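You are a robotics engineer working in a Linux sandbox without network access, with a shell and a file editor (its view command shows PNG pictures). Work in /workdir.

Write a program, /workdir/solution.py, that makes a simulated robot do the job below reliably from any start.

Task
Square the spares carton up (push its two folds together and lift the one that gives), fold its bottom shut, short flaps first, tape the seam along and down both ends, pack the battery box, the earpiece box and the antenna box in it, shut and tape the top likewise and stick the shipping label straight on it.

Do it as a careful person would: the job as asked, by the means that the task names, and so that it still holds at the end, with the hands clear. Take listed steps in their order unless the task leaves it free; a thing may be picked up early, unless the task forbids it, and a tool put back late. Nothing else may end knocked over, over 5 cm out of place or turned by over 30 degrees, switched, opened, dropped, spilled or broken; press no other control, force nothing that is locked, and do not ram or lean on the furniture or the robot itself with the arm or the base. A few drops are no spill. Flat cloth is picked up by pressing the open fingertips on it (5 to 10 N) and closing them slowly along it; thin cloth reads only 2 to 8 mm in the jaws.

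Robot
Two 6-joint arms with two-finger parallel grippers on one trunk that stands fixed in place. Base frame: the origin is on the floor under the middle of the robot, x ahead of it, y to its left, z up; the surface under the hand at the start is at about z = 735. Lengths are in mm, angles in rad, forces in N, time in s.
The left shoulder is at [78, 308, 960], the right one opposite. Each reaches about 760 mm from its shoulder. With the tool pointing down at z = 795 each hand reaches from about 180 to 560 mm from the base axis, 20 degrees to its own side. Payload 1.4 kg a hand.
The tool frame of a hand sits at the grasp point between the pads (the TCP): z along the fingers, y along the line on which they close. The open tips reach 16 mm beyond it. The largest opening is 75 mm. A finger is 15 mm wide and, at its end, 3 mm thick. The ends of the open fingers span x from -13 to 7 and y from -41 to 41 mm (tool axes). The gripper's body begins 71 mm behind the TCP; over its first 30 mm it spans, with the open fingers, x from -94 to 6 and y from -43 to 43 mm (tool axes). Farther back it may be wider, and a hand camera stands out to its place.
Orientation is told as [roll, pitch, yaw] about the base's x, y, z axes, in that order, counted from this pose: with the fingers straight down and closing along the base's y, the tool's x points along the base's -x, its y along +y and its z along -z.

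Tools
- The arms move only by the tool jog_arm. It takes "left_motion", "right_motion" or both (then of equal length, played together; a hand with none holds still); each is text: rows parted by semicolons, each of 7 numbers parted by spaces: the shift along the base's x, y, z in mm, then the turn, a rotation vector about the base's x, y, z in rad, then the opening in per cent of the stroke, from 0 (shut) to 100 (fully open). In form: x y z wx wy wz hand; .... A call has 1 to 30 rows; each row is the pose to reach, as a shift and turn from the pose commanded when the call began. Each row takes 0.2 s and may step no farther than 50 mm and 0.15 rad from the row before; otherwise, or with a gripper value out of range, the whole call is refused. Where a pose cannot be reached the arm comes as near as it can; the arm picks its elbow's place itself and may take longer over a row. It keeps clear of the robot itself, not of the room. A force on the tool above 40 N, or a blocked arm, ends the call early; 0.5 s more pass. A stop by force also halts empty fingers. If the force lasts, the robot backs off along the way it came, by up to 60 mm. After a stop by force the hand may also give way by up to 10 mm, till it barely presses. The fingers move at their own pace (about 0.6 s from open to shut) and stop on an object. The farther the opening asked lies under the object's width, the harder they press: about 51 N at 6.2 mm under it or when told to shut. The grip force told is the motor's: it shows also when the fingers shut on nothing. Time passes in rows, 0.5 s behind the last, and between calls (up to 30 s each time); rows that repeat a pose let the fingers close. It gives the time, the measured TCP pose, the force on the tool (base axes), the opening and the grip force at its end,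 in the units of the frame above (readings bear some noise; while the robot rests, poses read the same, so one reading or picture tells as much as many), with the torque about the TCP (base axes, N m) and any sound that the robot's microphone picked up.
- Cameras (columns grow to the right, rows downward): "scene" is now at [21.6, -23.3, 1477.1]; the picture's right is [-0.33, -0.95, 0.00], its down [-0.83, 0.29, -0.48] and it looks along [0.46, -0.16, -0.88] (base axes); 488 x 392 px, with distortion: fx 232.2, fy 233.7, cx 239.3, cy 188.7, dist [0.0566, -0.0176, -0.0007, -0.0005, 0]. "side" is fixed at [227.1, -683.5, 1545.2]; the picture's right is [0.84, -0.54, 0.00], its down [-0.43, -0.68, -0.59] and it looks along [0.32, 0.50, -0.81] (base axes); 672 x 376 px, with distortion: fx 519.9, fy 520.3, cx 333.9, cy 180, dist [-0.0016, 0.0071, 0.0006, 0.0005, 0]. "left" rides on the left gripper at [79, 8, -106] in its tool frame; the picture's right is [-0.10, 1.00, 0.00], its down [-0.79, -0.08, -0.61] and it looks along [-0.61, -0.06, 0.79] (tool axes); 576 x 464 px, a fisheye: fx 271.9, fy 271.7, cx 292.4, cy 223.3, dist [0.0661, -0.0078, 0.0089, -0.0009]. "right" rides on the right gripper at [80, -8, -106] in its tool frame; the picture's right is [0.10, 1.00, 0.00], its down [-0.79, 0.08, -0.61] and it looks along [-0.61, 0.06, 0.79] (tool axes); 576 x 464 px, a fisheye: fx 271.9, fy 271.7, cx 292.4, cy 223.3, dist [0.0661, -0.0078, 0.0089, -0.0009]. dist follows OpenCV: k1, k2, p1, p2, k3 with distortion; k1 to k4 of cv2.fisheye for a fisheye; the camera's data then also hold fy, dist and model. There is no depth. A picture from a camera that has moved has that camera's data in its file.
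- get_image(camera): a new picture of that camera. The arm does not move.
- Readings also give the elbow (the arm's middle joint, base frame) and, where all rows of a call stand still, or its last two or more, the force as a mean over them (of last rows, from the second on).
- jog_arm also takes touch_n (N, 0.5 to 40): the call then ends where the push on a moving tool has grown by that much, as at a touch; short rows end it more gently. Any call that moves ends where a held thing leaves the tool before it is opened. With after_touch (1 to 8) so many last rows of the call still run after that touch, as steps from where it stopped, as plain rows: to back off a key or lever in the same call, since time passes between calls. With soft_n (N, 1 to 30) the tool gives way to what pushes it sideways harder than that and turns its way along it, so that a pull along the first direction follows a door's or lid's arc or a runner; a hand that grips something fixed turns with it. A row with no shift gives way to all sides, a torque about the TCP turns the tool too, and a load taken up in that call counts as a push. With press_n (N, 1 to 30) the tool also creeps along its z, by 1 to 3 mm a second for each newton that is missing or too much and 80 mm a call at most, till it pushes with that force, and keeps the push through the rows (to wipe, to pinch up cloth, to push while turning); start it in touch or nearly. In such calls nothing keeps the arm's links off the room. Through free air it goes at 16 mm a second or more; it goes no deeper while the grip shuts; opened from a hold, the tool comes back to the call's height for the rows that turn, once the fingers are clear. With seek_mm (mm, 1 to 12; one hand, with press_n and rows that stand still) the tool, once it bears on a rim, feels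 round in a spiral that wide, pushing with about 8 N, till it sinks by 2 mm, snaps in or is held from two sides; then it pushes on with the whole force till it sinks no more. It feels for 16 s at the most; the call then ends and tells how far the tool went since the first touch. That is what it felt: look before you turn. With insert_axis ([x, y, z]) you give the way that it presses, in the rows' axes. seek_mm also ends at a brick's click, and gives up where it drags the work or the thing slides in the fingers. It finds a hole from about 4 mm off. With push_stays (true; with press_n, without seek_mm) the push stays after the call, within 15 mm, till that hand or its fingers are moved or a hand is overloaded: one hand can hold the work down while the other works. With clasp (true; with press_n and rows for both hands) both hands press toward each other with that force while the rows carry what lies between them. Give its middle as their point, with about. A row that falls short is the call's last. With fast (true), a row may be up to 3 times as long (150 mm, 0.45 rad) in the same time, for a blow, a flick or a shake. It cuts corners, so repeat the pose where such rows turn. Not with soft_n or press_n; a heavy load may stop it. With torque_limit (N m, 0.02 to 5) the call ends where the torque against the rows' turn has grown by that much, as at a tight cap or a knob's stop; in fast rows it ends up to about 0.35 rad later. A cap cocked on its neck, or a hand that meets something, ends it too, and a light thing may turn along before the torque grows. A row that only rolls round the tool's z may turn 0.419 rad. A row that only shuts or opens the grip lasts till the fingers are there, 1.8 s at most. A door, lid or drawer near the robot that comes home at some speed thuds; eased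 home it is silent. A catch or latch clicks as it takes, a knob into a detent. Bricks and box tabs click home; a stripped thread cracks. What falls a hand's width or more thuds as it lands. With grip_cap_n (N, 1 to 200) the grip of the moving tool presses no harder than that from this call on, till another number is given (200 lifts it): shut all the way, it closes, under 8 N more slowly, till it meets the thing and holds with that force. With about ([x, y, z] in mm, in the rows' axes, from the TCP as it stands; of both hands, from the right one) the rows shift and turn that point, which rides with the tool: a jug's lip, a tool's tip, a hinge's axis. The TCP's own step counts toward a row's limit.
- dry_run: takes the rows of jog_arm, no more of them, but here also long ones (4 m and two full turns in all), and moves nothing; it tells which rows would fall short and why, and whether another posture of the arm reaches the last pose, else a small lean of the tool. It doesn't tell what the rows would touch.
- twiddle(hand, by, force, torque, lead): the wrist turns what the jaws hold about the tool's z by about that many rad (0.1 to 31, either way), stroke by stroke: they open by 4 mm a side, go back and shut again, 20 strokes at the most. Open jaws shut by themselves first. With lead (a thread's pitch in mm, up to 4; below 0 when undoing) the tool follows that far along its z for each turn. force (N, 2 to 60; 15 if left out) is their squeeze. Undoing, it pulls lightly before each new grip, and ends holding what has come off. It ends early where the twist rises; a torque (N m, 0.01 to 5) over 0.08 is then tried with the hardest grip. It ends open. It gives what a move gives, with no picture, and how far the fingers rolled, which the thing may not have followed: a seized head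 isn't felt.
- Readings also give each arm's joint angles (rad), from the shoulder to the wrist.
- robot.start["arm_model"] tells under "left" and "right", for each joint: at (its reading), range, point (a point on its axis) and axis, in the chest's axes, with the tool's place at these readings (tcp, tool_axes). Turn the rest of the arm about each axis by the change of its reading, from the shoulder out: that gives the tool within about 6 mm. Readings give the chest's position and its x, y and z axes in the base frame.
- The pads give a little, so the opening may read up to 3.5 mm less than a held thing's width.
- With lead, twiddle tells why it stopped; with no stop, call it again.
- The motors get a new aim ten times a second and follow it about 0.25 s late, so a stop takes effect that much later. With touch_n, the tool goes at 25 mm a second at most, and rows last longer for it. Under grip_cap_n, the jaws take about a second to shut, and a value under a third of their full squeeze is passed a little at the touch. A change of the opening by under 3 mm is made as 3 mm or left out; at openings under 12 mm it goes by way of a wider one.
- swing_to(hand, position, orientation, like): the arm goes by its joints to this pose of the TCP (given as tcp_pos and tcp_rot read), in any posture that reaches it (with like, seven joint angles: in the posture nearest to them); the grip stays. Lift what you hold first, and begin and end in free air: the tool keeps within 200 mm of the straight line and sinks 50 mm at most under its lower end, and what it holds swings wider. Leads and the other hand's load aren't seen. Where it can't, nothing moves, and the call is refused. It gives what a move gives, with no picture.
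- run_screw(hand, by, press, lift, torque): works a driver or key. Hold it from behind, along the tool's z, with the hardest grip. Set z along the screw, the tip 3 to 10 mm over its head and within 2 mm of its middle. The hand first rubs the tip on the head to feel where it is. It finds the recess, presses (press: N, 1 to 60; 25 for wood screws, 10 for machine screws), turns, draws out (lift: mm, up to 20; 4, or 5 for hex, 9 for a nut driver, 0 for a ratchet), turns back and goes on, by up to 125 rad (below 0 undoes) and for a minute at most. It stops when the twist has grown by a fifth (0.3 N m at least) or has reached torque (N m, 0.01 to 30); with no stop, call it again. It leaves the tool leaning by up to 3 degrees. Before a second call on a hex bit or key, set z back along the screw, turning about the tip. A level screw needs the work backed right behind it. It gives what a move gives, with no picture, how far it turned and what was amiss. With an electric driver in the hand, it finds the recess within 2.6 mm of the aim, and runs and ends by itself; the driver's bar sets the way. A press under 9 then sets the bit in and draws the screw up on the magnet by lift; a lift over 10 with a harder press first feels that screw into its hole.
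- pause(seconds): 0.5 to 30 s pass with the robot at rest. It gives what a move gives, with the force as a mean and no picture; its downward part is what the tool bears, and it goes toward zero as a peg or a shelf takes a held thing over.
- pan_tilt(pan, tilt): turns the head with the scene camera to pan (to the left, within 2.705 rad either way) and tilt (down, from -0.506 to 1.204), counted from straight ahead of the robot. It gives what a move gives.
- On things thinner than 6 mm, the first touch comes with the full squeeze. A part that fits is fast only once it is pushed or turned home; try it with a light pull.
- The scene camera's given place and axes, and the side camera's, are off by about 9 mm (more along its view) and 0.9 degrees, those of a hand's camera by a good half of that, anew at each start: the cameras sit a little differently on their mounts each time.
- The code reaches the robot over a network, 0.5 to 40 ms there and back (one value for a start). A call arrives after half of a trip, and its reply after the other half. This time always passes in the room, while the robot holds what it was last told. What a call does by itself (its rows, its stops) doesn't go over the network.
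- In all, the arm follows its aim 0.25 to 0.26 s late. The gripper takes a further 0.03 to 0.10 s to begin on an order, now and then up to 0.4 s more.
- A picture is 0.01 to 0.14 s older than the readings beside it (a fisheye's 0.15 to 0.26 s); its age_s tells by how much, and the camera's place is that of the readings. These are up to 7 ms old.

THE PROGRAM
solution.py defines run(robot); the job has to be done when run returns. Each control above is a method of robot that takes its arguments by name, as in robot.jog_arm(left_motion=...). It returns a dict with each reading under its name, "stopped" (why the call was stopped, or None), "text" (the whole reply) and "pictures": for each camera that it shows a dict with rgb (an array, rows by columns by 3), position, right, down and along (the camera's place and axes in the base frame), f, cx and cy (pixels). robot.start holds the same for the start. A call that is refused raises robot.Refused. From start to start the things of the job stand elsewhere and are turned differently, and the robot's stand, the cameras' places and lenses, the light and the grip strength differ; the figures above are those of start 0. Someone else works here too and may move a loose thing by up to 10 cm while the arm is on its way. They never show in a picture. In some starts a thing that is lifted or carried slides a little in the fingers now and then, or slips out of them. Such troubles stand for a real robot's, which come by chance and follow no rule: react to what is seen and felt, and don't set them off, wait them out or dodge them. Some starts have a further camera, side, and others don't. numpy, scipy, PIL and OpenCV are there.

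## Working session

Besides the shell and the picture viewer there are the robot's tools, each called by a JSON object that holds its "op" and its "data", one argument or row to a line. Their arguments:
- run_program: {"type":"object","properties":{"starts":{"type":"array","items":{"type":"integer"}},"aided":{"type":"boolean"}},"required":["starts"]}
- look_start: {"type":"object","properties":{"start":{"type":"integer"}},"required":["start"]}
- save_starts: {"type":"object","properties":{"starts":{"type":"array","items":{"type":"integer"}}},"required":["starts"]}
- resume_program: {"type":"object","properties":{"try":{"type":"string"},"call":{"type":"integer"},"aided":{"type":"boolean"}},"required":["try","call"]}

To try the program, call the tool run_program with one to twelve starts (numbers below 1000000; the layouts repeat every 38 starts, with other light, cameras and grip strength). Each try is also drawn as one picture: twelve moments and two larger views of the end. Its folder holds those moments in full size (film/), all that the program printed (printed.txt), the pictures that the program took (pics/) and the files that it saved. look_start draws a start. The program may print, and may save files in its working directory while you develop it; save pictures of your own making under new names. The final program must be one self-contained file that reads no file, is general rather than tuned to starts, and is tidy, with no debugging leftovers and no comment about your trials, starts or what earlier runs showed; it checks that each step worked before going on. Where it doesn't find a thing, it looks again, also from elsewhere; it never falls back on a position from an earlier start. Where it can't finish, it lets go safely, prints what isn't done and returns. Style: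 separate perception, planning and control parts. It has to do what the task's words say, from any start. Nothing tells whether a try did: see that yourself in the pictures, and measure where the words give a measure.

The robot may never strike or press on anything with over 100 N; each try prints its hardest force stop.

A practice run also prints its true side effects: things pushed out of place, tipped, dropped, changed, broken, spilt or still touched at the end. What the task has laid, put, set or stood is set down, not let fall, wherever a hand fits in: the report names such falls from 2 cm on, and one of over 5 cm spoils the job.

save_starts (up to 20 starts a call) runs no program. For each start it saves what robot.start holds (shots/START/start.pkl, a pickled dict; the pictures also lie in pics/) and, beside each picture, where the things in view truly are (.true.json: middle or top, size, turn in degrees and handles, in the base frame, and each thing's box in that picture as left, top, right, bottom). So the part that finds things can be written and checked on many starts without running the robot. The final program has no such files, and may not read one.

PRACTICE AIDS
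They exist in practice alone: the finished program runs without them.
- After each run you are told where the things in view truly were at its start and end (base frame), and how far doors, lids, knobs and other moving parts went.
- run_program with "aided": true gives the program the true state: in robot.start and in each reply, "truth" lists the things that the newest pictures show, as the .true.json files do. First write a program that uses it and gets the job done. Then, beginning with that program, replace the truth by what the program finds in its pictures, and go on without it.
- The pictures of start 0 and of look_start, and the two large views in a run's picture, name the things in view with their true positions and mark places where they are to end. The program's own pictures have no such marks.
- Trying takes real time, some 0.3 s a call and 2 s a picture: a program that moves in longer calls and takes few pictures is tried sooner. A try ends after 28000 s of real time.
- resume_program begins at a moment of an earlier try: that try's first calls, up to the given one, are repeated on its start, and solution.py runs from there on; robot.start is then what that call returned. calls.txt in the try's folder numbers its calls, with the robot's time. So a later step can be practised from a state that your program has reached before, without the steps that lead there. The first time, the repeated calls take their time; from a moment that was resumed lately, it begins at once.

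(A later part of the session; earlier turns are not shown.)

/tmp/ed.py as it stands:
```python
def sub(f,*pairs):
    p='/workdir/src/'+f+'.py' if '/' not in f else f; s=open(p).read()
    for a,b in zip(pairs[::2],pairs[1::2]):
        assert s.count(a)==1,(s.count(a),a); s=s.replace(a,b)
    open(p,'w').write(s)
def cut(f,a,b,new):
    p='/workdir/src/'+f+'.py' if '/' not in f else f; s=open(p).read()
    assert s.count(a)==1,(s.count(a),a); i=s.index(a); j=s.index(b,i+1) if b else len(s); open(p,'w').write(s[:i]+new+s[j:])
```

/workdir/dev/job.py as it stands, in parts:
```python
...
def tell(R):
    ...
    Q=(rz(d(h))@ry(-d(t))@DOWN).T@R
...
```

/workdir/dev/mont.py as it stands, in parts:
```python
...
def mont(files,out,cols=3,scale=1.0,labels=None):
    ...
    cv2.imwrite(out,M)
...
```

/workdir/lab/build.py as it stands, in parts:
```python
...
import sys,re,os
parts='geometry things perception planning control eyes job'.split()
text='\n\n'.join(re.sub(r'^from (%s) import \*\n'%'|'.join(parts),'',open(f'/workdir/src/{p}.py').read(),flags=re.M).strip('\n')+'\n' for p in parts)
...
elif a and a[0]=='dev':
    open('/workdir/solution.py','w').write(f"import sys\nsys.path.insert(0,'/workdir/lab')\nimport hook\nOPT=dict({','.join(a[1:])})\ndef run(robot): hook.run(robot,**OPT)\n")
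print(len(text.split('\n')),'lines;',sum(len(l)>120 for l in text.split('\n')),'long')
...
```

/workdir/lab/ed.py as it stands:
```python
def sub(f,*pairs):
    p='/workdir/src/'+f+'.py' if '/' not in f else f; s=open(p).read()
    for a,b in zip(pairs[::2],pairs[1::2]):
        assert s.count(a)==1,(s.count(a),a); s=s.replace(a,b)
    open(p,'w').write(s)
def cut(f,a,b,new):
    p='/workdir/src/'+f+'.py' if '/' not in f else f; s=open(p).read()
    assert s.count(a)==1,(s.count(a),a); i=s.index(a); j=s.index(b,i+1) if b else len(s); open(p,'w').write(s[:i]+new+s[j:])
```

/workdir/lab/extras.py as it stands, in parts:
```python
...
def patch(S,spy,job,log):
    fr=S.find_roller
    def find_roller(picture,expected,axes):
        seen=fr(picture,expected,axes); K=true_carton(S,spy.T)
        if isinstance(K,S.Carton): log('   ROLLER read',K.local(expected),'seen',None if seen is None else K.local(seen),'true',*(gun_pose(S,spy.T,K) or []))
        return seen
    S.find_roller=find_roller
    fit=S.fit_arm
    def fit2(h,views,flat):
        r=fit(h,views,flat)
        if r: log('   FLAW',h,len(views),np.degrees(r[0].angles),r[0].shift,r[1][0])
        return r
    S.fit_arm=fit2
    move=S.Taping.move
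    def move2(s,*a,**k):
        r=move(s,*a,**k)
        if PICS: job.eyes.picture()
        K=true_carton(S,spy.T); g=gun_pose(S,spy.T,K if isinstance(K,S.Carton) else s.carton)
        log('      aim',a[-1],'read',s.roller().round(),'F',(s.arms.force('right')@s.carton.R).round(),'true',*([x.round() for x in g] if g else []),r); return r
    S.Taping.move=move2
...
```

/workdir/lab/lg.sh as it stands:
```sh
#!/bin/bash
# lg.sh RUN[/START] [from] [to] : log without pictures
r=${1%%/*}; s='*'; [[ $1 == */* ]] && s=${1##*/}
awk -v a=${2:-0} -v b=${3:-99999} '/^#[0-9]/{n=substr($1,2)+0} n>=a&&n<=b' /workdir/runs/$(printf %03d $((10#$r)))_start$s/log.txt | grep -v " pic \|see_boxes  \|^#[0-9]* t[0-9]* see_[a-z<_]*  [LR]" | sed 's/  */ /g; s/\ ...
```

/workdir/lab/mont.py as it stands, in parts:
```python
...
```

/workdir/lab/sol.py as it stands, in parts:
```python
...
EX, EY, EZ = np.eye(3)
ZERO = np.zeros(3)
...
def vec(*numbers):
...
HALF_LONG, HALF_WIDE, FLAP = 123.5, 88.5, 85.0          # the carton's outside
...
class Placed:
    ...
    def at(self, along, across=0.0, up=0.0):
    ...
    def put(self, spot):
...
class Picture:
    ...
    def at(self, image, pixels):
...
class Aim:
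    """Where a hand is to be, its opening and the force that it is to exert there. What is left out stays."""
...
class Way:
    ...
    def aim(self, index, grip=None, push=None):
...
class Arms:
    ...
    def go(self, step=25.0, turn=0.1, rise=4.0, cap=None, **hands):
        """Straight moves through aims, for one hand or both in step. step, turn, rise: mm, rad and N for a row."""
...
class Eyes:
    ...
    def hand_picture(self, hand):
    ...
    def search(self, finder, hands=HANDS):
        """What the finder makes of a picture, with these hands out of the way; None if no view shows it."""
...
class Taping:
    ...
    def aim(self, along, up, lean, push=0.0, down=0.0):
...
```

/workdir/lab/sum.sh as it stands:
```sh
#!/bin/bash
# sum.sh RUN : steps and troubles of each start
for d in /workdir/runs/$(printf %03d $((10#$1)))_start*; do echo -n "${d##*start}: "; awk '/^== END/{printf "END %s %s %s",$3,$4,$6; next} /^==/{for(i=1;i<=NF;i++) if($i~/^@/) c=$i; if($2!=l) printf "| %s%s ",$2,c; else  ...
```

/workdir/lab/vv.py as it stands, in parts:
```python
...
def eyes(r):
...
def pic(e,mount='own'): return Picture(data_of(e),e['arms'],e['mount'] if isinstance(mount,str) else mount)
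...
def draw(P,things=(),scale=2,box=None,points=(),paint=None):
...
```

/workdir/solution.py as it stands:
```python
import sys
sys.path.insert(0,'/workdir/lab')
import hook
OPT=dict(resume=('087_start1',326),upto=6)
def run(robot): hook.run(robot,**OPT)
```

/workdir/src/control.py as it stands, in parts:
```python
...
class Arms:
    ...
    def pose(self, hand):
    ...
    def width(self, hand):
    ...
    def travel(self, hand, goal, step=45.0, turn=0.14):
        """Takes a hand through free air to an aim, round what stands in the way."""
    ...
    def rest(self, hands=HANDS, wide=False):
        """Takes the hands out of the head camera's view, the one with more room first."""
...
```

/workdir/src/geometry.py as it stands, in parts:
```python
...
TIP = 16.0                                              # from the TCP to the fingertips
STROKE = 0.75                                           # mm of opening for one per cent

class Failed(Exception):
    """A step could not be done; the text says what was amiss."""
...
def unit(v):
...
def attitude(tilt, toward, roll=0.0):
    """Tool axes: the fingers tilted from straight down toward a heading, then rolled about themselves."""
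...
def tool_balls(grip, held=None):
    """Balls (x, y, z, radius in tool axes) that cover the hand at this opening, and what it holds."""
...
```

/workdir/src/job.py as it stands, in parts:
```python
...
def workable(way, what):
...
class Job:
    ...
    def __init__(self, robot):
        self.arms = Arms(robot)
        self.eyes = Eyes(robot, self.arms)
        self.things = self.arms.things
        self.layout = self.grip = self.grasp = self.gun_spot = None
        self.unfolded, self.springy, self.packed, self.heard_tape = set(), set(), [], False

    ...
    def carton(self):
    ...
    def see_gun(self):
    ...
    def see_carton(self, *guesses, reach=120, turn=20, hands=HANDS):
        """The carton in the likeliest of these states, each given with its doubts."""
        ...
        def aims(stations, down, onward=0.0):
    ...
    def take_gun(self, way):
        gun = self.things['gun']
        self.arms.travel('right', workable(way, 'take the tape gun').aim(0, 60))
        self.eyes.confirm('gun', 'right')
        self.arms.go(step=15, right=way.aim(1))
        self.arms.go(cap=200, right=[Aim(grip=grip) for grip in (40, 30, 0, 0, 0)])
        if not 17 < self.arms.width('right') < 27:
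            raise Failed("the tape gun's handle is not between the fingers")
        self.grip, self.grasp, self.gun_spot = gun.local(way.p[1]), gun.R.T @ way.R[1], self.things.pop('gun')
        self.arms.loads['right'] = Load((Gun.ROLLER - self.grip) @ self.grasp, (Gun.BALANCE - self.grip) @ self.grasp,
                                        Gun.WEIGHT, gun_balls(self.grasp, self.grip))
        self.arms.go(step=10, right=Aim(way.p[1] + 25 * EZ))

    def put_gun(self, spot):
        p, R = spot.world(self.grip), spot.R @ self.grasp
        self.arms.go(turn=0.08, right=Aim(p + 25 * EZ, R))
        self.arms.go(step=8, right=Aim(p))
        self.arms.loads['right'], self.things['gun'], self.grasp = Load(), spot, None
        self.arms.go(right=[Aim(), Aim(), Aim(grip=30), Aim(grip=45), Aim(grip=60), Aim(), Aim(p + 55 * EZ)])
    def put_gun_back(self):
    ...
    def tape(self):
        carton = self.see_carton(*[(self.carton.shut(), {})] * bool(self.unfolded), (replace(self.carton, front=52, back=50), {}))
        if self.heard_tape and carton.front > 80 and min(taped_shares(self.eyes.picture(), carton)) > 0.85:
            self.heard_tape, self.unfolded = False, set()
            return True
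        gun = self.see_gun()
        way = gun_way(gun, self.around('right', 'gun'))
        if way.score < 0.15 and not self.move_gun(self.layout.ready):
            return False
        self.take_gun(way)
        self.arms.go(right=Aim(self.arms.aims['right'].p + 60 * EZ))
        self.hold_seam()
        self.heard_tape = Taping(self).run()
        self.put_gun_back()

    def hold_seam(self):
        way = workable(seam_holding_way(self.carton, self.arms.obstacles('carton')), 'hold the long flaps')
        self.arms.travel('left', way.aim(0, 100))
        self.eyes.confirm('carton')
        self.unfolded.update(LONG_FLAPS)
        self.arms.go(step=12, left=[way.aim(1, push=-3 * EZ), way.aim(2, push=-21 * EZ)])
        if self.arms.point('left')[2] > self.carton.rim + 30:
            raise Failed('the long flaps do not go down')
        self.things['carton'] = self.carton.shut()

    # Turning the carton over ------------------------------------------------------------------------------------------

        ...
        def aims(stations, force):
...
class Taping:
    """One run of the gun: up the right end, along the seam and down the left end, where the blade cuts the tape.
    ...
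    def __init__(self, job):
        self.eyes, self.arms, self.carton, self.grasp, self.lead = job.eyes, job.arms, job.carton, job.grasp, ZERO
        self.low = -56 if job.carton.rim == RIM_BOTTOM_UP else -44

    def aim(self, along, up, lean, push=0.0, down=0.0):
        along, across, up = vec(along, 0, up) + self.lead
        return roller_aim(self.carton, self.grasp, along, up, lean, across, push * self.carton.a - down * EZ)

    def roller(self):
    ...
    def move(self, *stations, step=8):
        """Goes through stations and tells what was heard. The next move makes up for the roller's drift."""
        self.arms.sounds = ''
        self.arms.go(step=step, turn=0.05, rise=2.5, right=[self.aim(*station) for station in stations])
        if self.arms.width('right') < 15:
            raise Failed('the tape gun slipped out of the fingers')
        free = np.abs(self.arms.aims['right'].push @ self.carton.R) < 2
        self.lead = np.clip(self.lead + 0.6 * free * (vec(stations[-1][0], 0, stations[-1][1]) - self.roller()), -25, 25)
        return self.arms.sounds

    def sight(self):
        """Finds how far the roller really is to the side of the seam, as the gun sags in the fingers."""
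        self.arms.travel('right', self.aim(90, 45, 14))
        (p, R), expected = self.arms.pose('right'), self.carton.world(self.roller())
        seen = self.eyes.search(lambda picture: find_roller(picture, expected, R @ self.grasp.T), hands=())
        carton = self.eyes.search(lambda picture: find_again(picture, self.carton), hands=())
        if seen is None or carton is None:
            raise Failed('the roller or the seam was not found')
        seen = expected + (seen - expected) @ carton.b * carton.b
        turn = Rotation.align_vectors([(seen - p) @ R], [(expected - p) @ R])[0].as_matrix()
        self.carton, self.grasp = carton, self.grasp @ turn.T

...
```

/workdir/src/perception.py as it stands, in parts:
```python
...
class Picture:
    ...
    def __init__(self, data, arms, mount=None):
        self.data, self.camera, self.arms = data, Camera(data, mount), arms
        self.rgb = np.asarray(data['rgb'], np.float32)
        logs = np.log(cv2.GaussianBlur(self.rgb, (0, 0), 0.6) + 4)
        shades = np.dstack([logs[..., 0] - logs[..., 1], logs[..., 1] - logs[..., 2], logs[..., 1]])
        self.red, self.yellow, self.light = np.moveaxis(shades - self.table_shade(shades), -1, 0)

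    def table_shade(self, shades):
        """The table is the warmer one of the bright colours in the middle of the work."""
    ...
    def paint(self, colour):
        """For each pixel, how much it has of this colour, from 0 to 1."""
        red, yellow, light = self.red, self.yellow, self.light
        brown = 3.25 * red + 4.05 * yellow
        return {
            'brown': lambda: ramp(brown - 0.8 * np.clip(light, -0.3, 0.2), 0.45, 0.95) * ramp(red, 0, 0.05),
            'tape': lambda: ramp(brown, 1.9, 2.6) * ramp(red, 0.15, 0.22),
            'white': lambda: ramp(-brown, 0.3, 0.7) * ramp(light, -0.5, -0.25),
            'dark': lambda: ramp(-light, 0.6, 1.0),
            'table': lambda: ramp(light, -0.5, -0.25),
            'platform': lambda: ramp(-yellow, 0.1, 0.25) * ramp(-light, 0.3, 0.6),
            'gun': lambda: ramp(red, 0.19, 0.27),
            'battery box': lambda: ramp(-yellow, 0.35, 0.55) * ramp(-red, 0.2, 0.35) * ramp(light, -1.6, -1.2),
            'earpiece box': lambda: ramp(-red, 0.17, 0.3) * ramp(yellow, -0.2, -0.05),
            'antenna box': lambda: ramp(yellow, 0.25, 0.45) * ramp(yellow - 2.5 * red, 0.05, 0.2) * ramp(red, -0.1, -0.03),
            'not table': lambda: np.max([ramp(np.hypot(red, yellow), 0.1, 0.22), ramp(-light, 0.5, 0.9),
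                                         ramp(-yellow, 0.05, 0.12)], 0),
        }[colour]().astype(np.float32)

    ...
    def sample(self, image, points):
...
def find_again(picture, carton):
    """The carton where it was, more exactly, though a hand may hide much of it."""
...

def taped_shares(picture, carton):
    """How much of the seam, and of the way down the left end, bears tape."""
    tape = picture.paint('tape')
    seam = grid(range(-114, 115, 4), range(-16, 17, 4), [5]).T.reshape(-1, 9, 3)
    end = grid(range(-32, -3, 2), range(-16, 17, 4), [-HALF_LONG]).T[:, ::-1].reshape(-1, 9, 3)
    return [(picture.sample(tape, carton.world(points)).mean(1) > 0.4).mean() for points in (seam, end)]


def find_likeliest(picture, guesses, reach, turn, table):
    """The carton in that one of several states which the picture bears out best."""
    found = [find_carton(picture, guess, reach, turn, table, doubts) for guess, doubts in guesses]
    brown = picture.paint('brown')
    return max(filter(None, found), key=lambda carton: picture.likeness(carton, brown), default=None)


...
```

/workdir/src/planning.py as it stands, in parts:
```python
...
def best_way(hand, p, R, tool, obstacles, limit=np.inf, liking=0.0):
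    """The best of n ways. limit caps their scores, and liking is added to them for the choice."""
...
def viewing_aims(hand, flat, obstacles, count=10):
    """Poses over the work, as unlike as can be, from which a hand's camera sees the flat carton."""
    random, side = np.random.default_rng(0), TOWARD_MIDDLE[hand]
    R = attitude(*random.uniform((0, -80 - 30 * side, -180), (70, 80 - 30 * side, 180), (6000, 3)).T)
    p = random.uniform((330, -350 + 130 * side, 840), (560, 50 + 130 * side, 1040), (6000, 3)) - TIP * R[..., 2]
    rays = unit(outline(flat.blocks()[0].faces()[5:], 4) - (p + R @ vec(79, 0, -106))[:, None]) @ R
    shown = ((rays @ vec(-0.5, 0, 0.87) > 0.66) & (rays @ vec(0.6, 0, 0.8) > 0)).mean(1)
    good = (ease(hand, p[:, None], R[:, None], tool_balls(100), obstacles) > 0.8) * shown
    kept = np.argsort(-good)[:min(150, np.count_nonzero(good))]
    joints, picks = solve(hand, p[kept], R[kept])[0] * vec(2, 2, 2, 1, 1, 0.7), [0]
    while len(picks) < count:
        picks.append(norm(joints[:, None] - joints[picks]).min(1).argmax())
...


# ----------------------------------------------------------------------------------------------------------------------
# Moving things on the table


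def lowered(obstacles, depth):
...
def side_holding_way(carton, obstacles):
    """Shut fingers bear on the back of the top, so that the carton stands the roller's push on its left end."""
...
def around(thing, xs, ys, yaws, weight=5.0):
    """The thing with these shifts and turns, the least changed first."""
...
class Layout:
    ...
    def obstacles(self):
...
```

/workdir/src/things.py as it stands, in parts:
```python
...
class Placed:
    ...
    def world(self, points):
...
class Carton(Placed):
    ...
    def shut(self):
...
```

View /tmp/v.png

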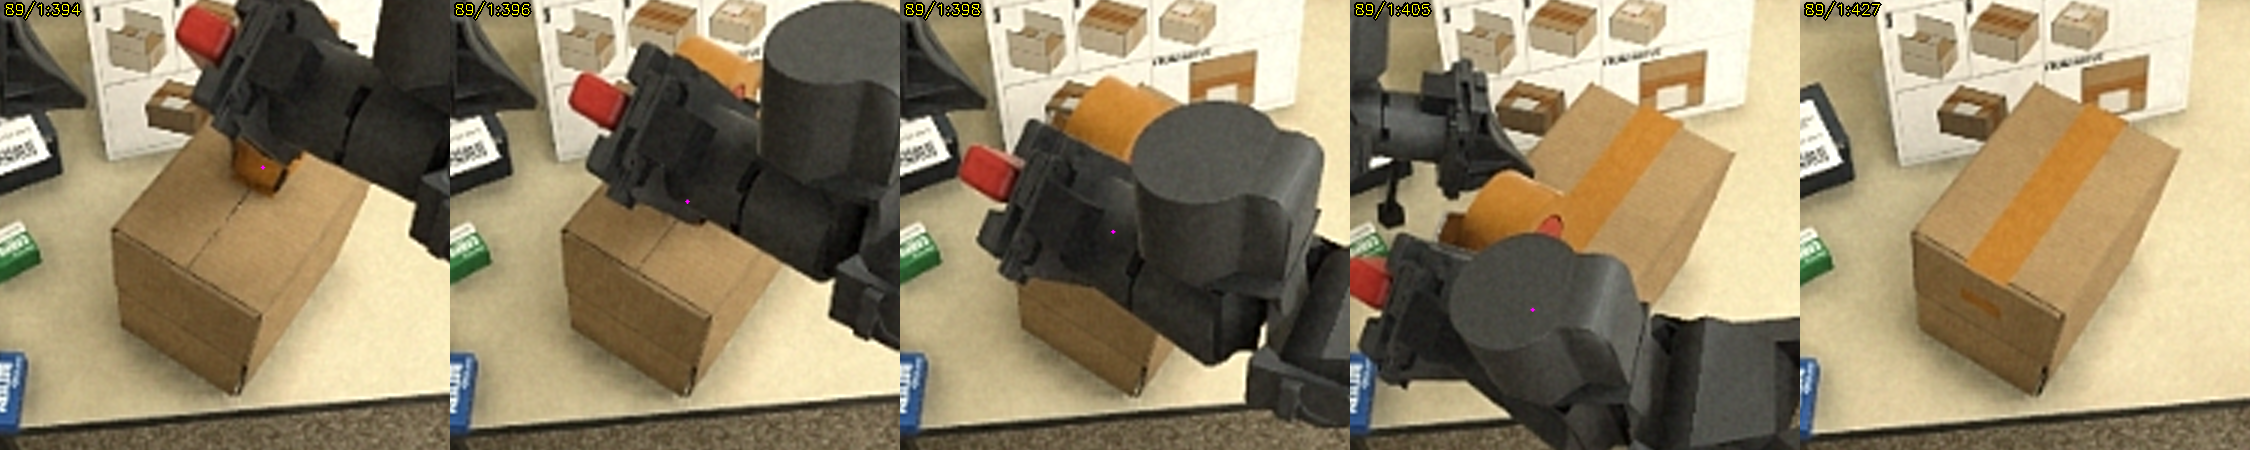

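```bash
cd /workdir; export OMP_NUM_THREADS=1 PYTHONPATH=$PYTHONPATH:lab:tmp; cat > tmp/e.py <<'E'
from ed import *
sub('geometry',"STROKE = 0.75 ","HAND_CAMERA = np.array([79.0, 0.0, -106.0])             # in tool axes\nSTROKE = 0.75 ")
sub('planning',"(p + R @ vec(79, 0, -106))","(p + R @ HAND_CAMERA)",
'''

# ----------------------------------------------------------------------------------------------------------------------
# Moving things on the table''','''

def looking_way(hand, point, outward, obstacles, distance=260):
    """A pose from which a hand's camera looks over the fingertips, as squarely as can be, at a point of a surface."""
    random = np.random.default_rng(0)
    R = attitude(*random.uniform((0, -180, -180), (75, 180, 180), (6000, 3)).T)
    rays = (R @ unit(random.uniform((-0.35, -0.4, 1), (0, 0.4, 1), (6000, 3)))[..., None])[..., 0]
    p = point - distance * rays - R @ HAND_CAMERA
    return best_way(hand, p[:, None], R[:, None], tool_balls(100), obstacles, -rays @ outward - 0.3)


# ----------------------------------------------------------------------------------------------------------------------
# Moving things on the table''')
open('lab/extras.py','a').write('''def ends(S,spy,job,log):
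    K=job.see_carton((job.carton.shut(),{}))
    for h,sg in(('right',1),('left',-1)):
        w=S.looking_way(h,K.at(sg*124,0,-25),sg*K.a,job.around(h)); log(w.score)
        job.arms.travel(h,w.aim(0,100)); job.eyes.hand_picture(h); job.arms.rest([h])
''')
E
python3 tmp/e.py; python3 lab/build.py dev "resume=('089_start1',425)" "extra='ends'"; head -3 runs/089_start1/calls.txt | cut -c1-100; wc -l runs/089_start1/calls.txt
```

```text
2548 lines; 21 long
1 2.6 s jog_arm
2 3.3 s swing_to
3 5.1 s jog_arm
635 runs/089_start1/calls.txt
```

{"op": "resume_program", "data": {
  "try": "089_start1",
  "call": 425,
  "aided": true
}}

```text
start 1: the program ran to its end; ended at 710 s after 8 calls; force stops 0; side effects: ship gun on the floor; picture: runs/090_start1/film.png
truly, at the start (base frame, mm): battery box middle [393.0, 47.0, 749.0], turned 164.0 degrees; spares carton inside top [483.0, -117.0, 823.0], turned -118.0 degrees; earpiece box middle [531.0, 100.0, 751.0], turned 120.0 degrees; antenna box middle [410.0, 171.0, 748.0], turned 145.0 degrees; shipping label middle [673.0, 112.0, 810.0], turned -71.0 degrees; spares carton back bottom flap middle [360.0, -244.0, 747.0], turned to 0.0 degrees (shut 90.0, open 0.0); spares carton front bottom flap middle [440.0, -94.0, 737.0], turned to 0.0 degrees (shut 90.0, open 0.0); spares carton left bottom flap middle [460.0, -65.0, 744.0], turned to 0.0 degrees (shut 90.0, open 0.0); spares carton right bottom flap middle [347.0, -277.0, 740.0], turned to -0.0 degrees (shut 90.0, open 0.0); spares carton back wall middle [443.0, -288.0, 747.0], turned to 178.0 degrees (shut 90.0, open 0.0); spares carton left wall middle [539.0, -107.0, 744.0], turned to 2.0 degrees (shut 90.0, open 0.0); spares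 carton right wall middle [426.0, -319.0, 740.0], turned to 2.0 degrees (shut 90.0, open 0.0); spares carton back top flap middle [525.0, -332.0, 747.0], turned to 0.0 degrees (shut 90.0, open 0.0); spares carton front top flap middle [605.0, -183.0, 737.0], turned to 0.0 degrees (shut 90.0, open 0.0); spares carton left top flap middle [619.0, -150.0, 744.0], turned to 0.0 degrees (shut 90.0, open 0.0); spares carton right top flap middle [505.0, -362.0, 740.0], turned to -0.0 degrees (shut 90.0, open 0.0)
truly, at the end (base frame, mm): spares carton middle [385.0, -251.0, 871.0], turned -47.0 degrees; battery box middle [343.0, 135.0, 749.0], turned 172.0 degrees; spares carton inside top [448.0, -193.0, 916.0], turned -47.0 degrees; earpiece box middle [534.0, 125.0, 751.0], turned 118.0 degrees; antenna box middle [409.0, 195.0, 748.0], turned 146.0 degrees; shipping label middle [673.0, 112.0, 810.0], turned -71.0 degrees; spares carton front bottom flap middle [410.0, -228.0, 948.0], turned to 53.2 degrees (shut 90.0, open 0.0); spares carton right bottom flap middle [505.0, -252.0, 919.0], turned to 89.0 degrees (shut 90.0, open 0.0); spares carton right wall middle [533.0, -285.0, 871.0], turned to 87.7 degrees (shut 90.0, open 0.0); spares carton front top flap middle [385.0, -251.0, 778.0], turned to 1.2 degrees (shut 90.0, open 0.0); spares carton right top flap middle [533.0, -285.0, 782.0], turned to -0.0 degrees (shut 90.0, open 0.0); spares carton left bottom flap middle [396.0, -138.0, 918.0], turned to 90.0 degrees (shut 90.0, open 0.0); spares carton back bottom flap middle [492.0, -161.0, 949.0], turned to 50.8 degrees (shut 90.0, open 0.0)
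truly, parts that move: spares carton back bottom flap turns from 90 (shut) to 0 (open) degrees: 0 at the start, 0 to 90.3 on the way, 50.8 at the end; spares carton front bottom flap turns from 90 (shut) to 0 (open) degrees: 0 at the start, 0 to 90.3 on the way, 53.2 at the end; spares carton left bottom flap turns from 90 (shut) to 0 (open) degrees: 0 at the start, 0 to 90.1 on the way, 90 at the end; spares carton right bottom flap turns from 90 (shut) to 0 (open) degrees: -0 at the start, -0 to 90.1 on the way, 89 at the end; spares carton back wall turns from 90 (shut) to 0 (open) degrees: 178 at the start, 87.9 to 178 on the way, 92.3 at the end; spares carton left wall turns from 90 (shut) to 0 (open) degrees: 2 at the start, 2 to 92.1 on the way, 87.7 at the end; spares carton right wall turns from 90 (shut) to 0 (open) degrees: 2 at the start, 2 to 92.1 on the way, 87.7 at the end; spares carton back top flap turns from 90 (shut) to 0 (open) degrees: 0 at the start, -0.2 to 1.9 on the way, -0.2 at the end
```

```bash
cd /workdir; export OMP_NUM_THREADS=1 PYTHONPATH=$PYTHONPATH:lab:tmp; lab/lg.sh 90; python3 - <<'E'
from vv import *
E=eyes('90/1'); L=[e for e in E.values() if e['cam']!='scene']
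mont([draw(pic(e),[e['things']['carton']],1.3,None,[e['things']['carton'].at(k*123.5,0,-z) for z in(10,20,30,40,50,60) for k in[1 if e['cam']=='right' else -1]]) for e in L],'/tmp/v.png',2,1,[e['id'] for e in L])
E
```

```text
 SEE carton 455 -194 -46.9 B sk-2.0 LRFB 90 90 90 90 | true 448 -192 -47.0 B sk-2.3 LRFB 90 89 53 51
0.2760327462873174
#428 t701 R[526 -414 958] F[-4 5 0] w75.0 | 451 -195 -47.0 B sk-2.3 LRFB 90 89 53 51
#430 t704 R[298 -533 996] F[0 0 2] w75.0 | 448 -192 -47.0 B sk-2.3 LRFB 90 89 53 51
0.6905705900805561
#431 t707 L[319 -28 1046] F[1 -1 2] w74.6 | 451 -195 -47.0 B sk-2.3 LRFB 90 89 53 51
#433 t710 L[364 353 1100] F[-4 -2 -3] w74.6 | 448 -192 -47.0 B sk-2.3 LRFB 90 89 53 51
```

View /tmp/v.png

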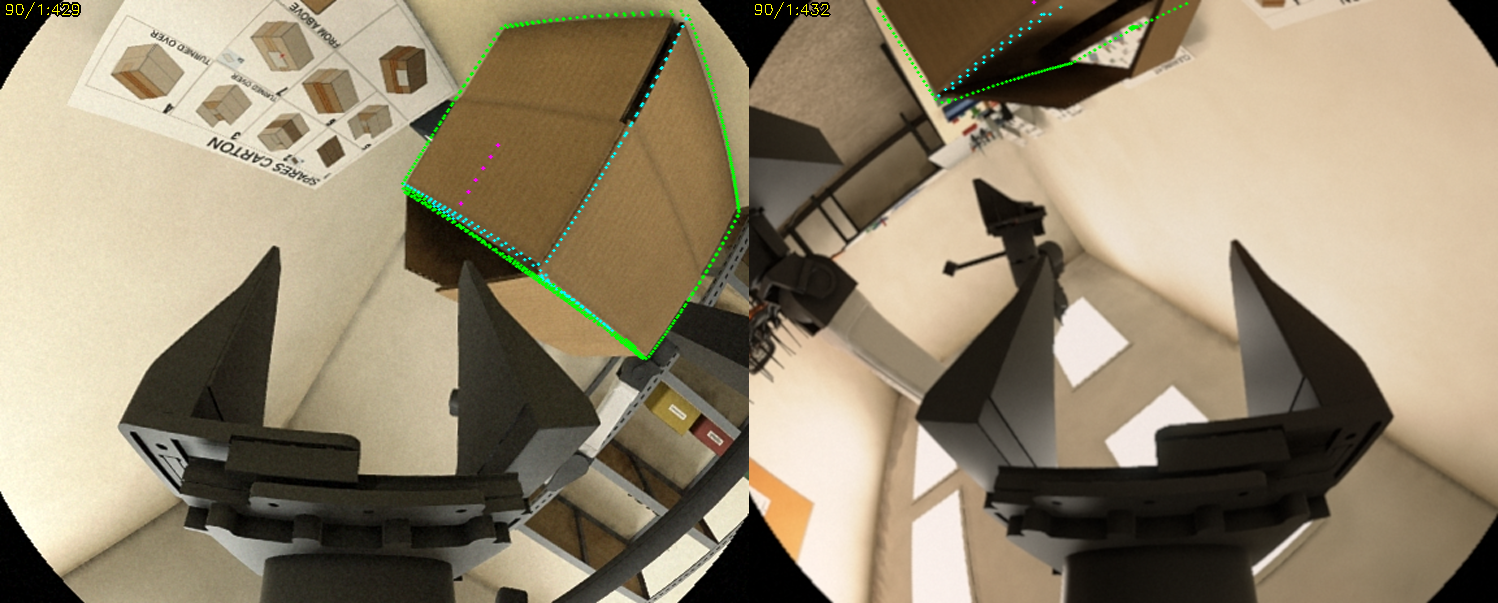

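```bash
cd /workdir; export OMP_NUM_THREADS=1 PYTHONPATH=$PYTHONPATH:lab:tmp; cat > tmp/e.py <<'E'
from ed import *
cut('perception','def taped_shares(','def find_likeliest','''def taped_share(picture, carton, start, end):
    """How much of a line on the carton bears tape, which is a deeper brown than the card beside it."""
    points = np.linspace(start, end, 40)[:, None] + vec(-12, 0, 12, -50, -40, 40, 50)[:, None] * EY
    brown = picture.sample(picture.brown, carton.world(points))
    return (np.median(brown[:, :3], 1) - np.median(brown[:, 3:], 1) > 0.5).mean()


''')
sub('perception','''        brown = 3.25 * red + 4.05 * yellow
''','',"red, yellow, light = self.red, self.yellow, self.light\n        return {","red, yellow, light, brown = self.red, self.yellow, self.light, self.brown\n        return {",
"self.table_shade(shades), -1, 0)\n","self.table_shade(shades), -1, 0)\n        self.brown = 3.25 * self.red + 4.05 * self.yellow\n")
cut('job',"""        if self.heard_tape and carton.front""","""        gun = self.see_gun()
        way = gun_way""","""        if carton.front > 80 and self.is_taped():
            self.unfolded = set()
            return True
""")
sub('job',"self.packed, self.heard_tape = set(), set(), [], False","self.packed = set(), set(), []",
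"        self.heard_tape = Taping(self).run()\n        self.put_gun_back()\n","""        Taping(self).run()
        self.put_gun_back()

    def is_taped(self):
        \"\"\"The head sees the seam and the left end; the right hand has to look at the right end.\"\"\"
        carton, picture, edge = self.carton, self.eyes.picture(), HALF_LONG - 8
        if (taped_share(picture, carton, (-edge, 0, 4), (edge, 0, 4)) < 0.94
                or taped_share(picture, carton, (-HALF_LONG, 0, -6), (-HALF_LONG, 0, -38)) < 0.85):
            return False
        way = looking_way('right', carton.at(HALF_LONG, 0, -25), carton.a, self.around('right'))
        self.arms.travel('right', workable(way, 'look at the tape').aim(0, 100))
        picture = self.eyes.hand_picture('right')
        return taped_share(picture, find_again(picture, carton) or carton, (HALF_LONG, 0, -6), (HALF_LONG, 0, -38)) > 0.85
""",
"""        if not 17 < self.arms.width('right') < 27:
            raise Failed("the tape gun's handle is not between the fingers")
""","        self.check_gun()\n",
"""        self.arms.go(step=10, right=Aim(way.p[1] + 25 * EZ))
""","""        self.arms.go(step=10, right=Aim(way.p[1] + 25 * EZ))
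        self.check_gun()

    def check_gun(self):
        if not 17 < self.arms.width('right') < 27:
            raise Failed("the tape gun's handle is not between the fingers")
""",
"        self.hold_seam()\n","        self.check_gun()\n        self.hold_seam()\n",
"""        if self.arms.width('right') < 15:
            raise Failed('the tape gun slipped out of the fingers')
""","        self.job.check_gun()\n",
"self.eyes, self.arms, self.carton, self.grasp, self.lead = job.eyes, job.arms,","self.job, self.arms, self.carton, self.grasp, self.lead = job, job.arms,",
"vec(stations[-1][0], 0, stations[-1][1]) - self.roller()","self.place(*stations[-1]) - self.roller()",
"""    def aim(self, along, up, lean, push=0.0, down=0.0):
        along, across, up = vec(along, 0, up) + self.lead
""","""    @staticmethod
    def place(along, up, lean, push=0.0, down=0.0):
        \"\"\"Where the roller is to be read: under a push, the wrist bends aside by more than its motors tell.\"\"\"
        return vec(along, -0.5 * push, up)

    def aim(self, along, up, lean, push=0.0, down=0.0):
        along, across, up = self.place(along, up, lean, push) + self.lead
""")
cut('job',"        (p, R), expected = self.arms.pose('right')","def run(robot)",'''        self.job.check_gun()
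        self.see_seam()
        (p, R), expected, across = self.arms.pose('right'), self.carton.world(self.roller()), self.carton.b
        seen = self.job.eyes.search(lambda picture: find_roller(picture, expected, R @ self.grasp.T), hands=())
        if seen is None:
            raise Failed('the roller was not found')
        seen = expected + (seen - expected) @ across * across
        self.grasp = self.grasp @ Rotation.align_vectors([(expected - p) @ R], [(seen - p) @ R])[0].as_matrix()

    def see_seam(self):
        self.carton = self.carton.put(find_again(self.job.eyes.picture(), self.job.carton.put(self.carton)) or self.carton)

    def climb(self):
        wall, low = self.WALL, self.low - 4
        self.move((wall + 30, 45, 14), (wall + 25, low, 14), step=20)
        self.move((wall + 16, low, 14))
        self.move((wall + 3, low, 14), (wall, low + 2, 14, -7.5))
        for up in (-42, -34, -26, -18, -10):
            self.move((wall, up, 15, -7.5))
        self.move((wall, -10, 16), (wall + 3, 20, 20), (HALF_LONG - 8, 22, 24), (HALF_LONG - 10, self.TOP, 26),
                  (HALF_LONG - 10, self.TOP, 26, 0, 7))
        self.carton = replace(self.carton, rim=self.carton.rim + np.clip(self.roller()[2] - self.TOP, -15, 10))

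    def cross(self, *places):
        for along in places:
            self.move((along, self.TOP, np.interp(along, (-100, 50, 115), (42, 35, 26)), -0.5, 7.5))

    def descend(self):
        wall = -self.WALL
        for along in (-112, -128, -140, -152):
            self.move((along, self.TOP, 42, 0, 6.5))
            if self.roller()[2] < -3:
                break
        self.lead = ZERO
        self.move((wall - 6, -18, 43))
        self.move((wall - 3, -18, 43))
        self.move((wall, -20, 43, 6.5, 1.5))
        self.move((wall, -34, 44, 6.5, 1))
        self.move((wall, self.low + 4, 44, 6.5, 1))
        for lean in range(41, 25, -3):
            if 'snap' in self.move((wall, self.low + 4, lean, 6.5, 1)):
                break
        self.move((wall, self.low + 4, lean), (wall - 35, self.low + 8, 35), (wall - 35, 50, 35), step=15)

    def run(self):
        arms, a, b = self.arms, self.carton.a, self.carton.b
        way = workable(side_holding_way(self.carton, arms.obstacles('carton')), 'hold the carton')
        self.sight()
        self.climb()
        self.cross(90, 50)
        p = arms.aims['left'].p
        arms.go(left=[Aim(p - 20 * a, push=ZERO), Aim(p + 25 * EZ - 80 * a + 30 * b)])
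        arms.travel('left', Aim(way.p[2] + 60 * EZ + 90 * b - 40 * a, way.R[2], 0))
        self.see_seam()
        self.cross(10, -35, -80)
        arms.go(left=[Aim(way.p[2] + 40 * EZ + 30 * b), way.aim(2), way.aim(2, push=-18 * EZ)])
        self.descend()
        arms.go(left=[Aim(push=ZERO), Aim(way.p[2] + 30 * EZ + 40 * b)])
        arms.rest(['left'])


''')
sub('lab/extras.py',"    fit=S.fit_arm","""    ts=S.taped_share
    def ts2(*a):
        r=ts(*a); log('   TAPED',a[2],r); return r
    S.taped_share=ts2
    fit=S.fit_arm""","'      aim',a[-1]","'      aim',np.array(a[-1])")
E
python3 tmp/e.py; cat > lab/tp.sh <<'E'
#!/bin/bash
W=170 /workdir/lab/lg.sh $@ | grep "aim \|ROLLER\|TAPED\|^==\|^!!" | sed 's/\. / /g; s/\.\]/]/g'
E
chmod +x lab/tp.sh; python3 lab/build.py dev "resume=('087_start1',326)" upto=7 turns=9
```

```text
2569 lines; 22 long
```

{"op": "resume_program", "data": {
  "try": "087_start1",
  "call": 326,
  "aided": true
}}

```text
start 1: the program ran to its end; ended at 797 s after 167 calls; force stops 0; side effects: none; picture: runs/091_start1/film.png
truly, at the start (base frame, mm): battery box middle [393.0, 47.0, 749.0], turned 164.0 degrees; spares carton inside top [483.0, -117.0, 823.0], turned -118.0 degrees; earpiece box middle [531.0, 100.0, 751.0], turned 120.0 degrees; antenna box middle [410.0, 171.0, 748.0], turned 145.0 degrees; shipping label middle [673.0, 112.0, 810.0], turned -71.0 degrees; spares carton back bottom flap middle [360.0, -244.0, 747.0], turned to 0.0 degrees (shut 90.0, open 0.0); spares carton front bottom flap middle [440.0, -94.0, 737.0], turned to 0.0 degrees (shut 90.0, open 0.0); spares carton left bottom flap middle [460.0, -65.0, 744.0], turned to 0.0 degrees (shut 90.0, open 0.0);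 spares carton right bottom flap middle [347.0, -277.0, 740.0], turned to -0.0 degrees (shut 90.0, open 0.0); spares carton back wall middle [443.0, -288.0, 747.0], turned to 178.0 degrees (shut 90.0, open 0.0); spares carton left wall middle [539.0, -107.0, 744.0], turned to 2.0 degrees (shut 90.0, open 0.0); spares carton right wall middle [426.0, -319.0, 740.0], turned to 2.0 degrees (shut 90.0, open 0.0); spares carton back top flap middle [525.0, -332.0, 747.0], turned to 0.0 degrees (shut 90.0, open 0.0); spares carton front top flap middle [605.0, -183.0, 737.0], turned to 0.0 degrees (shut 90.0, open 0.0); spares carton left top flap middle [619.0, -150.0, 744.0], turned to 0.0 degrees (shut 90.0, open 0.0); spares carton right top flap middle [505.0, -362.0, 740.0], turned to -0.0 degrees (shut 90.0, open 0.0)
truly, at the end (base frame, mm): spares carton middle [512.0, -77.0, 787.0], turned -57.0 degrees; battery box middle [343.0, 135.0, 749.0], turned 172.0 degrees; earpiece box middle [534.0, 125.0, 751.0], turned 118.0 degrees; antenna box middle [409.0, 195.0, 748.0], turned 146.0 degrees; shipping label middle [673.0, 112.0, 810.0], turned -71.0 degrees; spares carton right top flap middle [503.0, -225.0, 877.0], turned to -1.4 degrees (shut 90.0, open 0.0); spares carton left top flap middle [371.0, -19.0, 877.0], turned to -0.4 degrees (shut 90.0, open 0.0); spares carton front top flap middle [512.0, -77.0, 881.0], turned to -0.2 degrees (shut 90.0, open 0.0); spares carton back top flap middle [362.0, -166.0, 881.0], turned to -0.9 degrees (shut 90.0, open 0.0); spares carton right wall middle [503.0, -224.0, 787.0], turned to 92.0 degrees (shut 90.0, open 0.0); spares carton left wall middle [371.0, -19.0, 787.0], turned to 92.0 degrees (shut 90.0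, open 0.0); spares carton back wall middle [362.0, -166.0, 787.0], turned to 88.0 degrees (shut 90.0, open 0.0); spares carton right bottom flap middle [481.0, -187.0, 741.0], turned to 89.9 degrees (shut 90.0, open 0.0); spares carton left bottom flap middle [393.0, -56.0, 741.0], turned to 89.9 degrees (shut 90.0, open 0.0); spares carton front bottom flap middle [475.0, -101.0, 737.0], turned to 90.2 degrees (shut 90.0, open 0.0); spares carton back bottom flap middle [399.0, -142.0, 737.0], turned to 90.2 degrees (shut 90.0, open 0.0)
truly, parts that move: spares carton back bottom flap turns from 90 (shut) to 0 (open) degrees: 0 at the start, 0 to 90.3 on the way, 90.2 at the end; spares carton front bottom flap turns from 90 (shut) to 0 (open) degrees: 0 at the start, 0 to 90.3 on the way, 90.2 at the end; spares carton left bottom flap turns from 90 (shut) to 0 (open) degrees: 0 at the start, 0 to 90.2 on the way, 89.9 at the end; spares carton right bottom flap turns from 90 (shut) to 0 (open) degrees: -0 at the start, -0 to 90 on the way, 89.9 at the end; spares carton back wall turns from 90 (shut) to 0 (open) degrees: 178 at the start, 87.9 to 178 on the way, 88 at the end; spares carton left wall turns from 90 (shut) to 0 (open) degrees: 2 at the start, 2 to 92.1 on the way, 92 at the end; spares carton right wall turns from 90 (shut) to 0 (open) degrees: 2 at the start, 2 to 92.1 on the way, 92 at the end; spares carton back top flap turns from 90 (shut) to 0 (open) degrees: 0 at the start, -0.9 to 2.2 on the way, -0.9 at the end
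```

```bash
cd /workdir; lab/sum.sh 91; lab/tp.sh 91 | head -42
```

```text
1: | 5@326 @403 | 6@408 @417 @442 @452 @462 @472 @482 END @492 t794 real286
== 5 tape the bottom @326 t0 cpu0 real0
 ROLLER read [91.2 4 48 ] seen [89.9 -1 46.5] true [87.3 -2.4 52.2] [14 1 -0]
 aim [161.5 -60 14 ] read [161 -1 -59] F [0 0 -0] true [159 0 -56] [13 2 -0] 
 aim [152.5 -60 14 ] read [153 0 -61] F [-0 -0 0] true [153 2 -58] [13 2 -1] 
 aim [136.5 -58 14 -7.5] read [124 6 -59] F [-6 -1 -0] true [136 5 -56] [13 2 2] 
 aim [136.5 -42 15 -7.5] read [120 5 -47] F [-7 -1 1] true [138 6 -43] [14 2 2] 
 aim [136.5 -34 15 -7.5] read [118 4 -37] F [-7 -1 1] true [136 5 -33] [13 2 1] 
 aim [136.5 -26 15 -7.5] read [117 4 -28] F [-6 -1 1] true [137 4 -25] [13 2 1] rip
 aim [136.5 -18 15 -7.5] read [116 3 -19] F [-6 -1 1] true [135 4 -15] [13 2 -0] rip
 aim [136.5 -10 15 -7.5] read [116 2 -11] F [-6 -1 1] true [135 2 -7] [13 1 2] 
 aim [113.5 17 26 0 7 ] read [104 -7 12] F [-0 -0 -6] true [106 -5 17] [24 1 -0] rip, rip
 aim [90 17 29.5 -0.5 7.5] read [92 -4 16] F [-1 0 -7] true [98 -2 18] [29 1 -0] rip
 aim [50 17 35 -0.5 7.5] read [53 -1 15] F [-1 -1 -6] true [55 -0 17] [35 -0 1] rip
 aim [10 17 36.9 -0.5 7.5] read [10 1 16] F [-1 -1 -6] true [14 3 18] [37 1 0] rip
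 aim [-35 17 39 -0.5 7.5] read [-34 1 16] F [-1 -1 -6] true [-31 2 17] [40 0 2] rip
 aim [-80 17 41.1 -0.5 7.5] read [-81 -1 16] F [-0 0 -7] true [-77 -0 18] [42 -0 1] rip, rip
 aim [-112 17 42 0 6.5] read [-106 -4 17] F [-1 -0 -5] true [-104 -2 17] [43 -0 0] rip
 aim [-128 17 42 0 6.5] read [-130 -1 13] F [-0 -0 -5] true [-132 -1 9] [41 -1 1] 
 aim [-140 17 42 0 6.5] read [-154 -22 -22] F [0 0 -0] true [-152 -18 -23] [40 -6 2] 
 aim [-142.5 -18 43 ] read [-142 3 -16] F [-0 -1 0] true [-142 6 -16] [44 2 2] 
 aim [-139.5 -18 43 ] read [-141 2 -18] F [-0 -1 0] true [-142 5 -18] [44 2 2] 
 aim [-136.5 -20 43 6.5 1.5] read [-129 -10 -22] F [5 -1 -1] true [-136 -5 -25] [44 1 1] rip
 aim [-136.5 -34 44 6.5 1 ] read [-130 -7 -35] F [6 -0 -0] true [-136 -2 -37] [45 1 1] rip
 aim [-136.5 -52 44 6.5 1 ] read [-130 -5 -51] F [6 1 -1] true [-137 -1 -53] [45 1 2] 
 aim [-136.5 -52 41 6.5 1 ] read [-129 -3 -54] F [5 -2 1] true [-135 2 -56] [43 1 2] 
 aim [-136.5 -52 38 6.5 1 ] read [-130 -3 -54] F [4 -2 1] true [-135 2 -56] [40 1 2] snap
 aim [-171.5 50 35 ] read [-172 6 54] F [0 -0 -0] true [-173 7 52] [36 2 2] 
== 5 tape the bottom @403 t647 cpu5 real161
 TAPED (-115.5, 0, 4) 1.0
 TAPED (-123.5, 0, -6) 1.0
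 TAPED (123.5, 0, -6) 1.0
== 6 turn the carton over @408 t655 cpu6 real167
== 6 turn the carton over @417 t670 cpu6 real180
== 6 turn the carton over @442 t706 cpu7 real221
== 6 turn the carton over @452 t723 cpu8 real234
== 6 turn the carton over @462 t740 cpu8 real246
== 6 turn the carton over @472 t758 cpu9 real259
== 6 turn the carton over @482 t776 cpu9 real272
== END @492 t794 cpu10 real286
```

```bash
cd /workdir; export OMP_NUM_THREADS=1 PYTHONPATH=$PYTHONPATH:lab:tmp; lab/lg.sh 91 403 454 | grep -v "roll L.* $" ; python3 - <<'E'
from vv import *
E=eyes('91/1'); print([(n,e['cam'][0]) for n,e in E.items() if n>400])
L=[E[n] for n in E if 404<n<409]
ims=[draw(pic(e),[],2.5 if e['cam']=='scene' else 1.6,(e['things']['carton'].origin,80 if e['cam']=='scene' else 130),[e['things']['carton'].at(k*123.5,0,-z) for z in(10,30,50) for k in[1 if e['cam']=='right' else -1]]) for e in L]
e=E[min(n for n in E if n>442)]; ims.append(draw(pic(e),[],2.5,(vec(440,-120,850),80)))
mont(ims,'/tmp/v.png',3,1,['']*3)
E
```

```text
#403 t647 put_gun R[436 -635 809] F[6 -8 -2] w45.2 | 481 -173 -42.0 B sk2.1 LRFB ? 90 ? ?
== 5 tape the bottom @403 t647 cpu5 real161
 SEE carton 482 -169 -41.4 B sk0.0 LRFB 90 90 90 90 | true 481 -173 -42.0 B sk2.1 LRFB ? 90 90 ?
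 TAPED (-115.5, 0, 4) 1.0
 TAPED (-123.5, 0, -6) 1.0
#407 t655 is_taped R[562 -382 959] F[4 -4 0] w75.0 | 478 -170 -42.0 B sk2.1 LRFB 90 90 90 90
 TAPED (123.5, 0, -6) 1.0
== 6 turn the carton over @408 t655 cpu6 real167
 SEE carton 482 -169 -41.4 B sk0.3 LRFB 90 90 90 90 | true 481 -173 -42.0 B sk2.1 LRFB ? 90 90 ?
#411 t661 drag L[431 -79 983] F[4 -4 1] | 478 -170 -42.0 B sk2.1 LRFB 90 90 90 90
#412 t664 drag R[494 -254 967] F[-6 0 -1] 
#414 t665 drag L[434 -79 949] F[0 -2 2] R[495 -254 933] F[1 0 1] 
#415 t666 drag L[431 -78 942] F[1 -2 6] R[492 -255 929] F[-3 1 5] 
#416 t669 drag L[434 -43 942] F[0 -3 5] R[451 -231 929] F[3 -2 5] | 459 -146 -54.0 B sk2.1 LRFB 90 90 90 90
#417 t670 drag L[436 -46 978] F[-1 0 -2] R[452 -228 964] F[2 0 -1] 
== 6 turn the carton over @417 t670 cpu6 real180
 SEE carton 461 -144 -53.6 B sk0.3 LRFB 90 90 90 90 | true 460 -148 -54.0 B sk2.1 LRFB ? 90 90 ?
#421 t679 roll L[310 -61 921] F[0 0 1] | 459 -146 -54.0 B sk2.1 LRFB 90 90 90 90
#422 t681 roll R[492 -312 904] F[3 -3 0] 
#423 t684 roll L[329 -81 923] F[-6 9 -1] R[476 -291 902] F[0 -4 0] | 460 -145 -55.0 B sk2.1 LRFB 90 90 90 90
#424 t685 roll L[331 -80 948] F[-9 13 -4] R[476 -292 927] F[5 -7 -1] | 454 -148 -55.0 B sk2.1 LRFB 90 90 90 ?
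#425 t686 roll L[330 -80 969] F[-5 9 -2] R[475 -292 947] F[2 -5 -3] | 447 -152 -55.0 B sk2.1 LRFB ? ? 90 ?
#426 t687 roll L[325 -73 985] F[-7 9 -2] R[465 -289 961] F[8 -9 -1] | 429 -153 -56.0 B sk2.1 LRFB ? ? 90 ?
#427 t688 roll L[312 -59 994] F[-3 6 2] R[442 -280 966] F[6 -9 -1] | 384 -157 -58.0 B sk2.1 LRFB ? 90 ? ?
#428 t690 roll L[268 -62 989] F[-4 10 0] R[382 -292 962] F[7 -9 -1] | 331 -164 -62.0 B sk2.1 LRFB ? 90 ? ?
#429 t690 roll L[270 -62 982] F[-3 7 2] R[386 -290 956] F[2 -7 -2] | 334 -164 -62.0 B sk2.1 LRFB ? 90 ? ?
#430 t692 roll L[296 -44 968] F[-5 8 1] R[411 -273 945] F[-2 -5 -1] | 351 -152 -62.0 B sk2.1 LRFB ? ? ? ?
#431 t693 roll L[305 -39 944] F[-4 8 1] R[420 -268 922] F[2 -7 1] | 348 -152 -62.0 B sk2.1 LRFB ? ? ? ?
#432 t694 roll L[303 -37 911] F[-3 8 2] R[415 -268 895] F[4 -7 3] | 335 -159 -63.0 B sk2.1 LRFB ? ? ? ?
#433 t695 roll L[302 -34 901] F[-5 8 0] R[410 -267 890] F[5 -8 3] | 334 -158 -64.0 B sk2.1 LRFB ? ? ? ?
#434 t696 roll L[319 -24 901] F[-2 6 1] R[431 -255 890] F[0 -7 2] | 346 -151 -63.0 B sk2.1 LRFB ? ? ? ?
#435 t697 roll L[343 -10 897] F[-8 8 -1] R[457 -241 886] F[0 -5 2] | 362 -142 -63.0 B sk2.1 LRFB ? ? ? ?
#436 t698 roll L[364 3 888] F[0 3 0] R[481 -228 879] F[2 -6 1] | 378 -134 -61.0 B sk2.1 LRFB ? ? -0 ?
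#437 t700 roll L[392 16 873] F[-6 8 0] R[512 -212 861] F[0 -8 0] | 400 -123 -60.0 B sk2.1 LRFB ? ? ? -0
#438 t701 roll L[413 24 851] F[-6 9 0] R[532 -204 835] F[-1 -7 1] | 418 -117 -61.0 B sk2.1 LRFB ? ? ? -0
#439 t702 roll L[424 28 817] F[-8 9 2] R[541 -201 798] F[-3 -6 2] | 431 -112 -62.0 B sk2.1 LRFB 0 ? ? -0
#440 t703 roll L[425 30 775] F[0 7 1] R[543 -199 766] F[-1 -8 4] | 436 -108 -62.0 U sk2.1 LRFB 0 -0 ? -0
#441 t705 roll L[420 33 771] F[0 1 1] R[547 -203 754] F[6 -2 -2] | 436 -106 -62.0 U sk2.1 LRFB 0 0 ? -0
== 6 turn the carton over @442 t706 cpu7 real221
 SEE carton 439 -105 -62.5 B sk-1.6 LRFB 90 90 90 91 | true 438 -110 -62.0 U sk2.1 LRFB 0 0 1 ?
#446 t714 drag L[424 -7 982] F[-3 3 0] | 436 -106 -62.0 U sk2.1 LRFB 0 0 1 -0
#447 t717 drag R[421 -193 963] F[1 -1 -1] 
#449 t718 drag L[426 -8 949] F[0 -1 1] R[421 -193 930] F[0 0 2] 
#450 t719 drag L[414 5 922] F[0 -1 1] R[405 -199 912] F[0 0 1] | 436 -106 -62.0 U sk2.1 LRFB -0 0 1 -0
#451 t721 drag L[422 -44 923] F[-2 3 -1] R[439 -244 910] F[-2 1 0] | 436 -120 -58.0 U sk2.0 LRFB -0 -1 0 -0
#452 t723 drag L[435 -47 977] F[-2 1 -2] R[450 -232 962] F[0 -1 -2] 
== 6 turn the carton over @452 t723 cpu8 real234
[(405, 's'), (406, 's'), (408, 'r'), (410, 's'), (413, 's'), (420, 's'), (445, 's'), (448, 's'), (455, 's'), (458, 's'), (465, 's'), (468, 's'), (475, 's'), (478, 's'), (485, 's'), (488, 's')]Traceback (most recent call last):
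  File "<stdin>", line 6, in <module>
  File "/workdir/lab/mont.py", line 11, in mont
    t=labels[k] if labels else (files[k].split('/')[-1][:-4] if isinstance(files[k],str) else str(k))
      ~~~~~~^^^
IndexError: list index out of range
```

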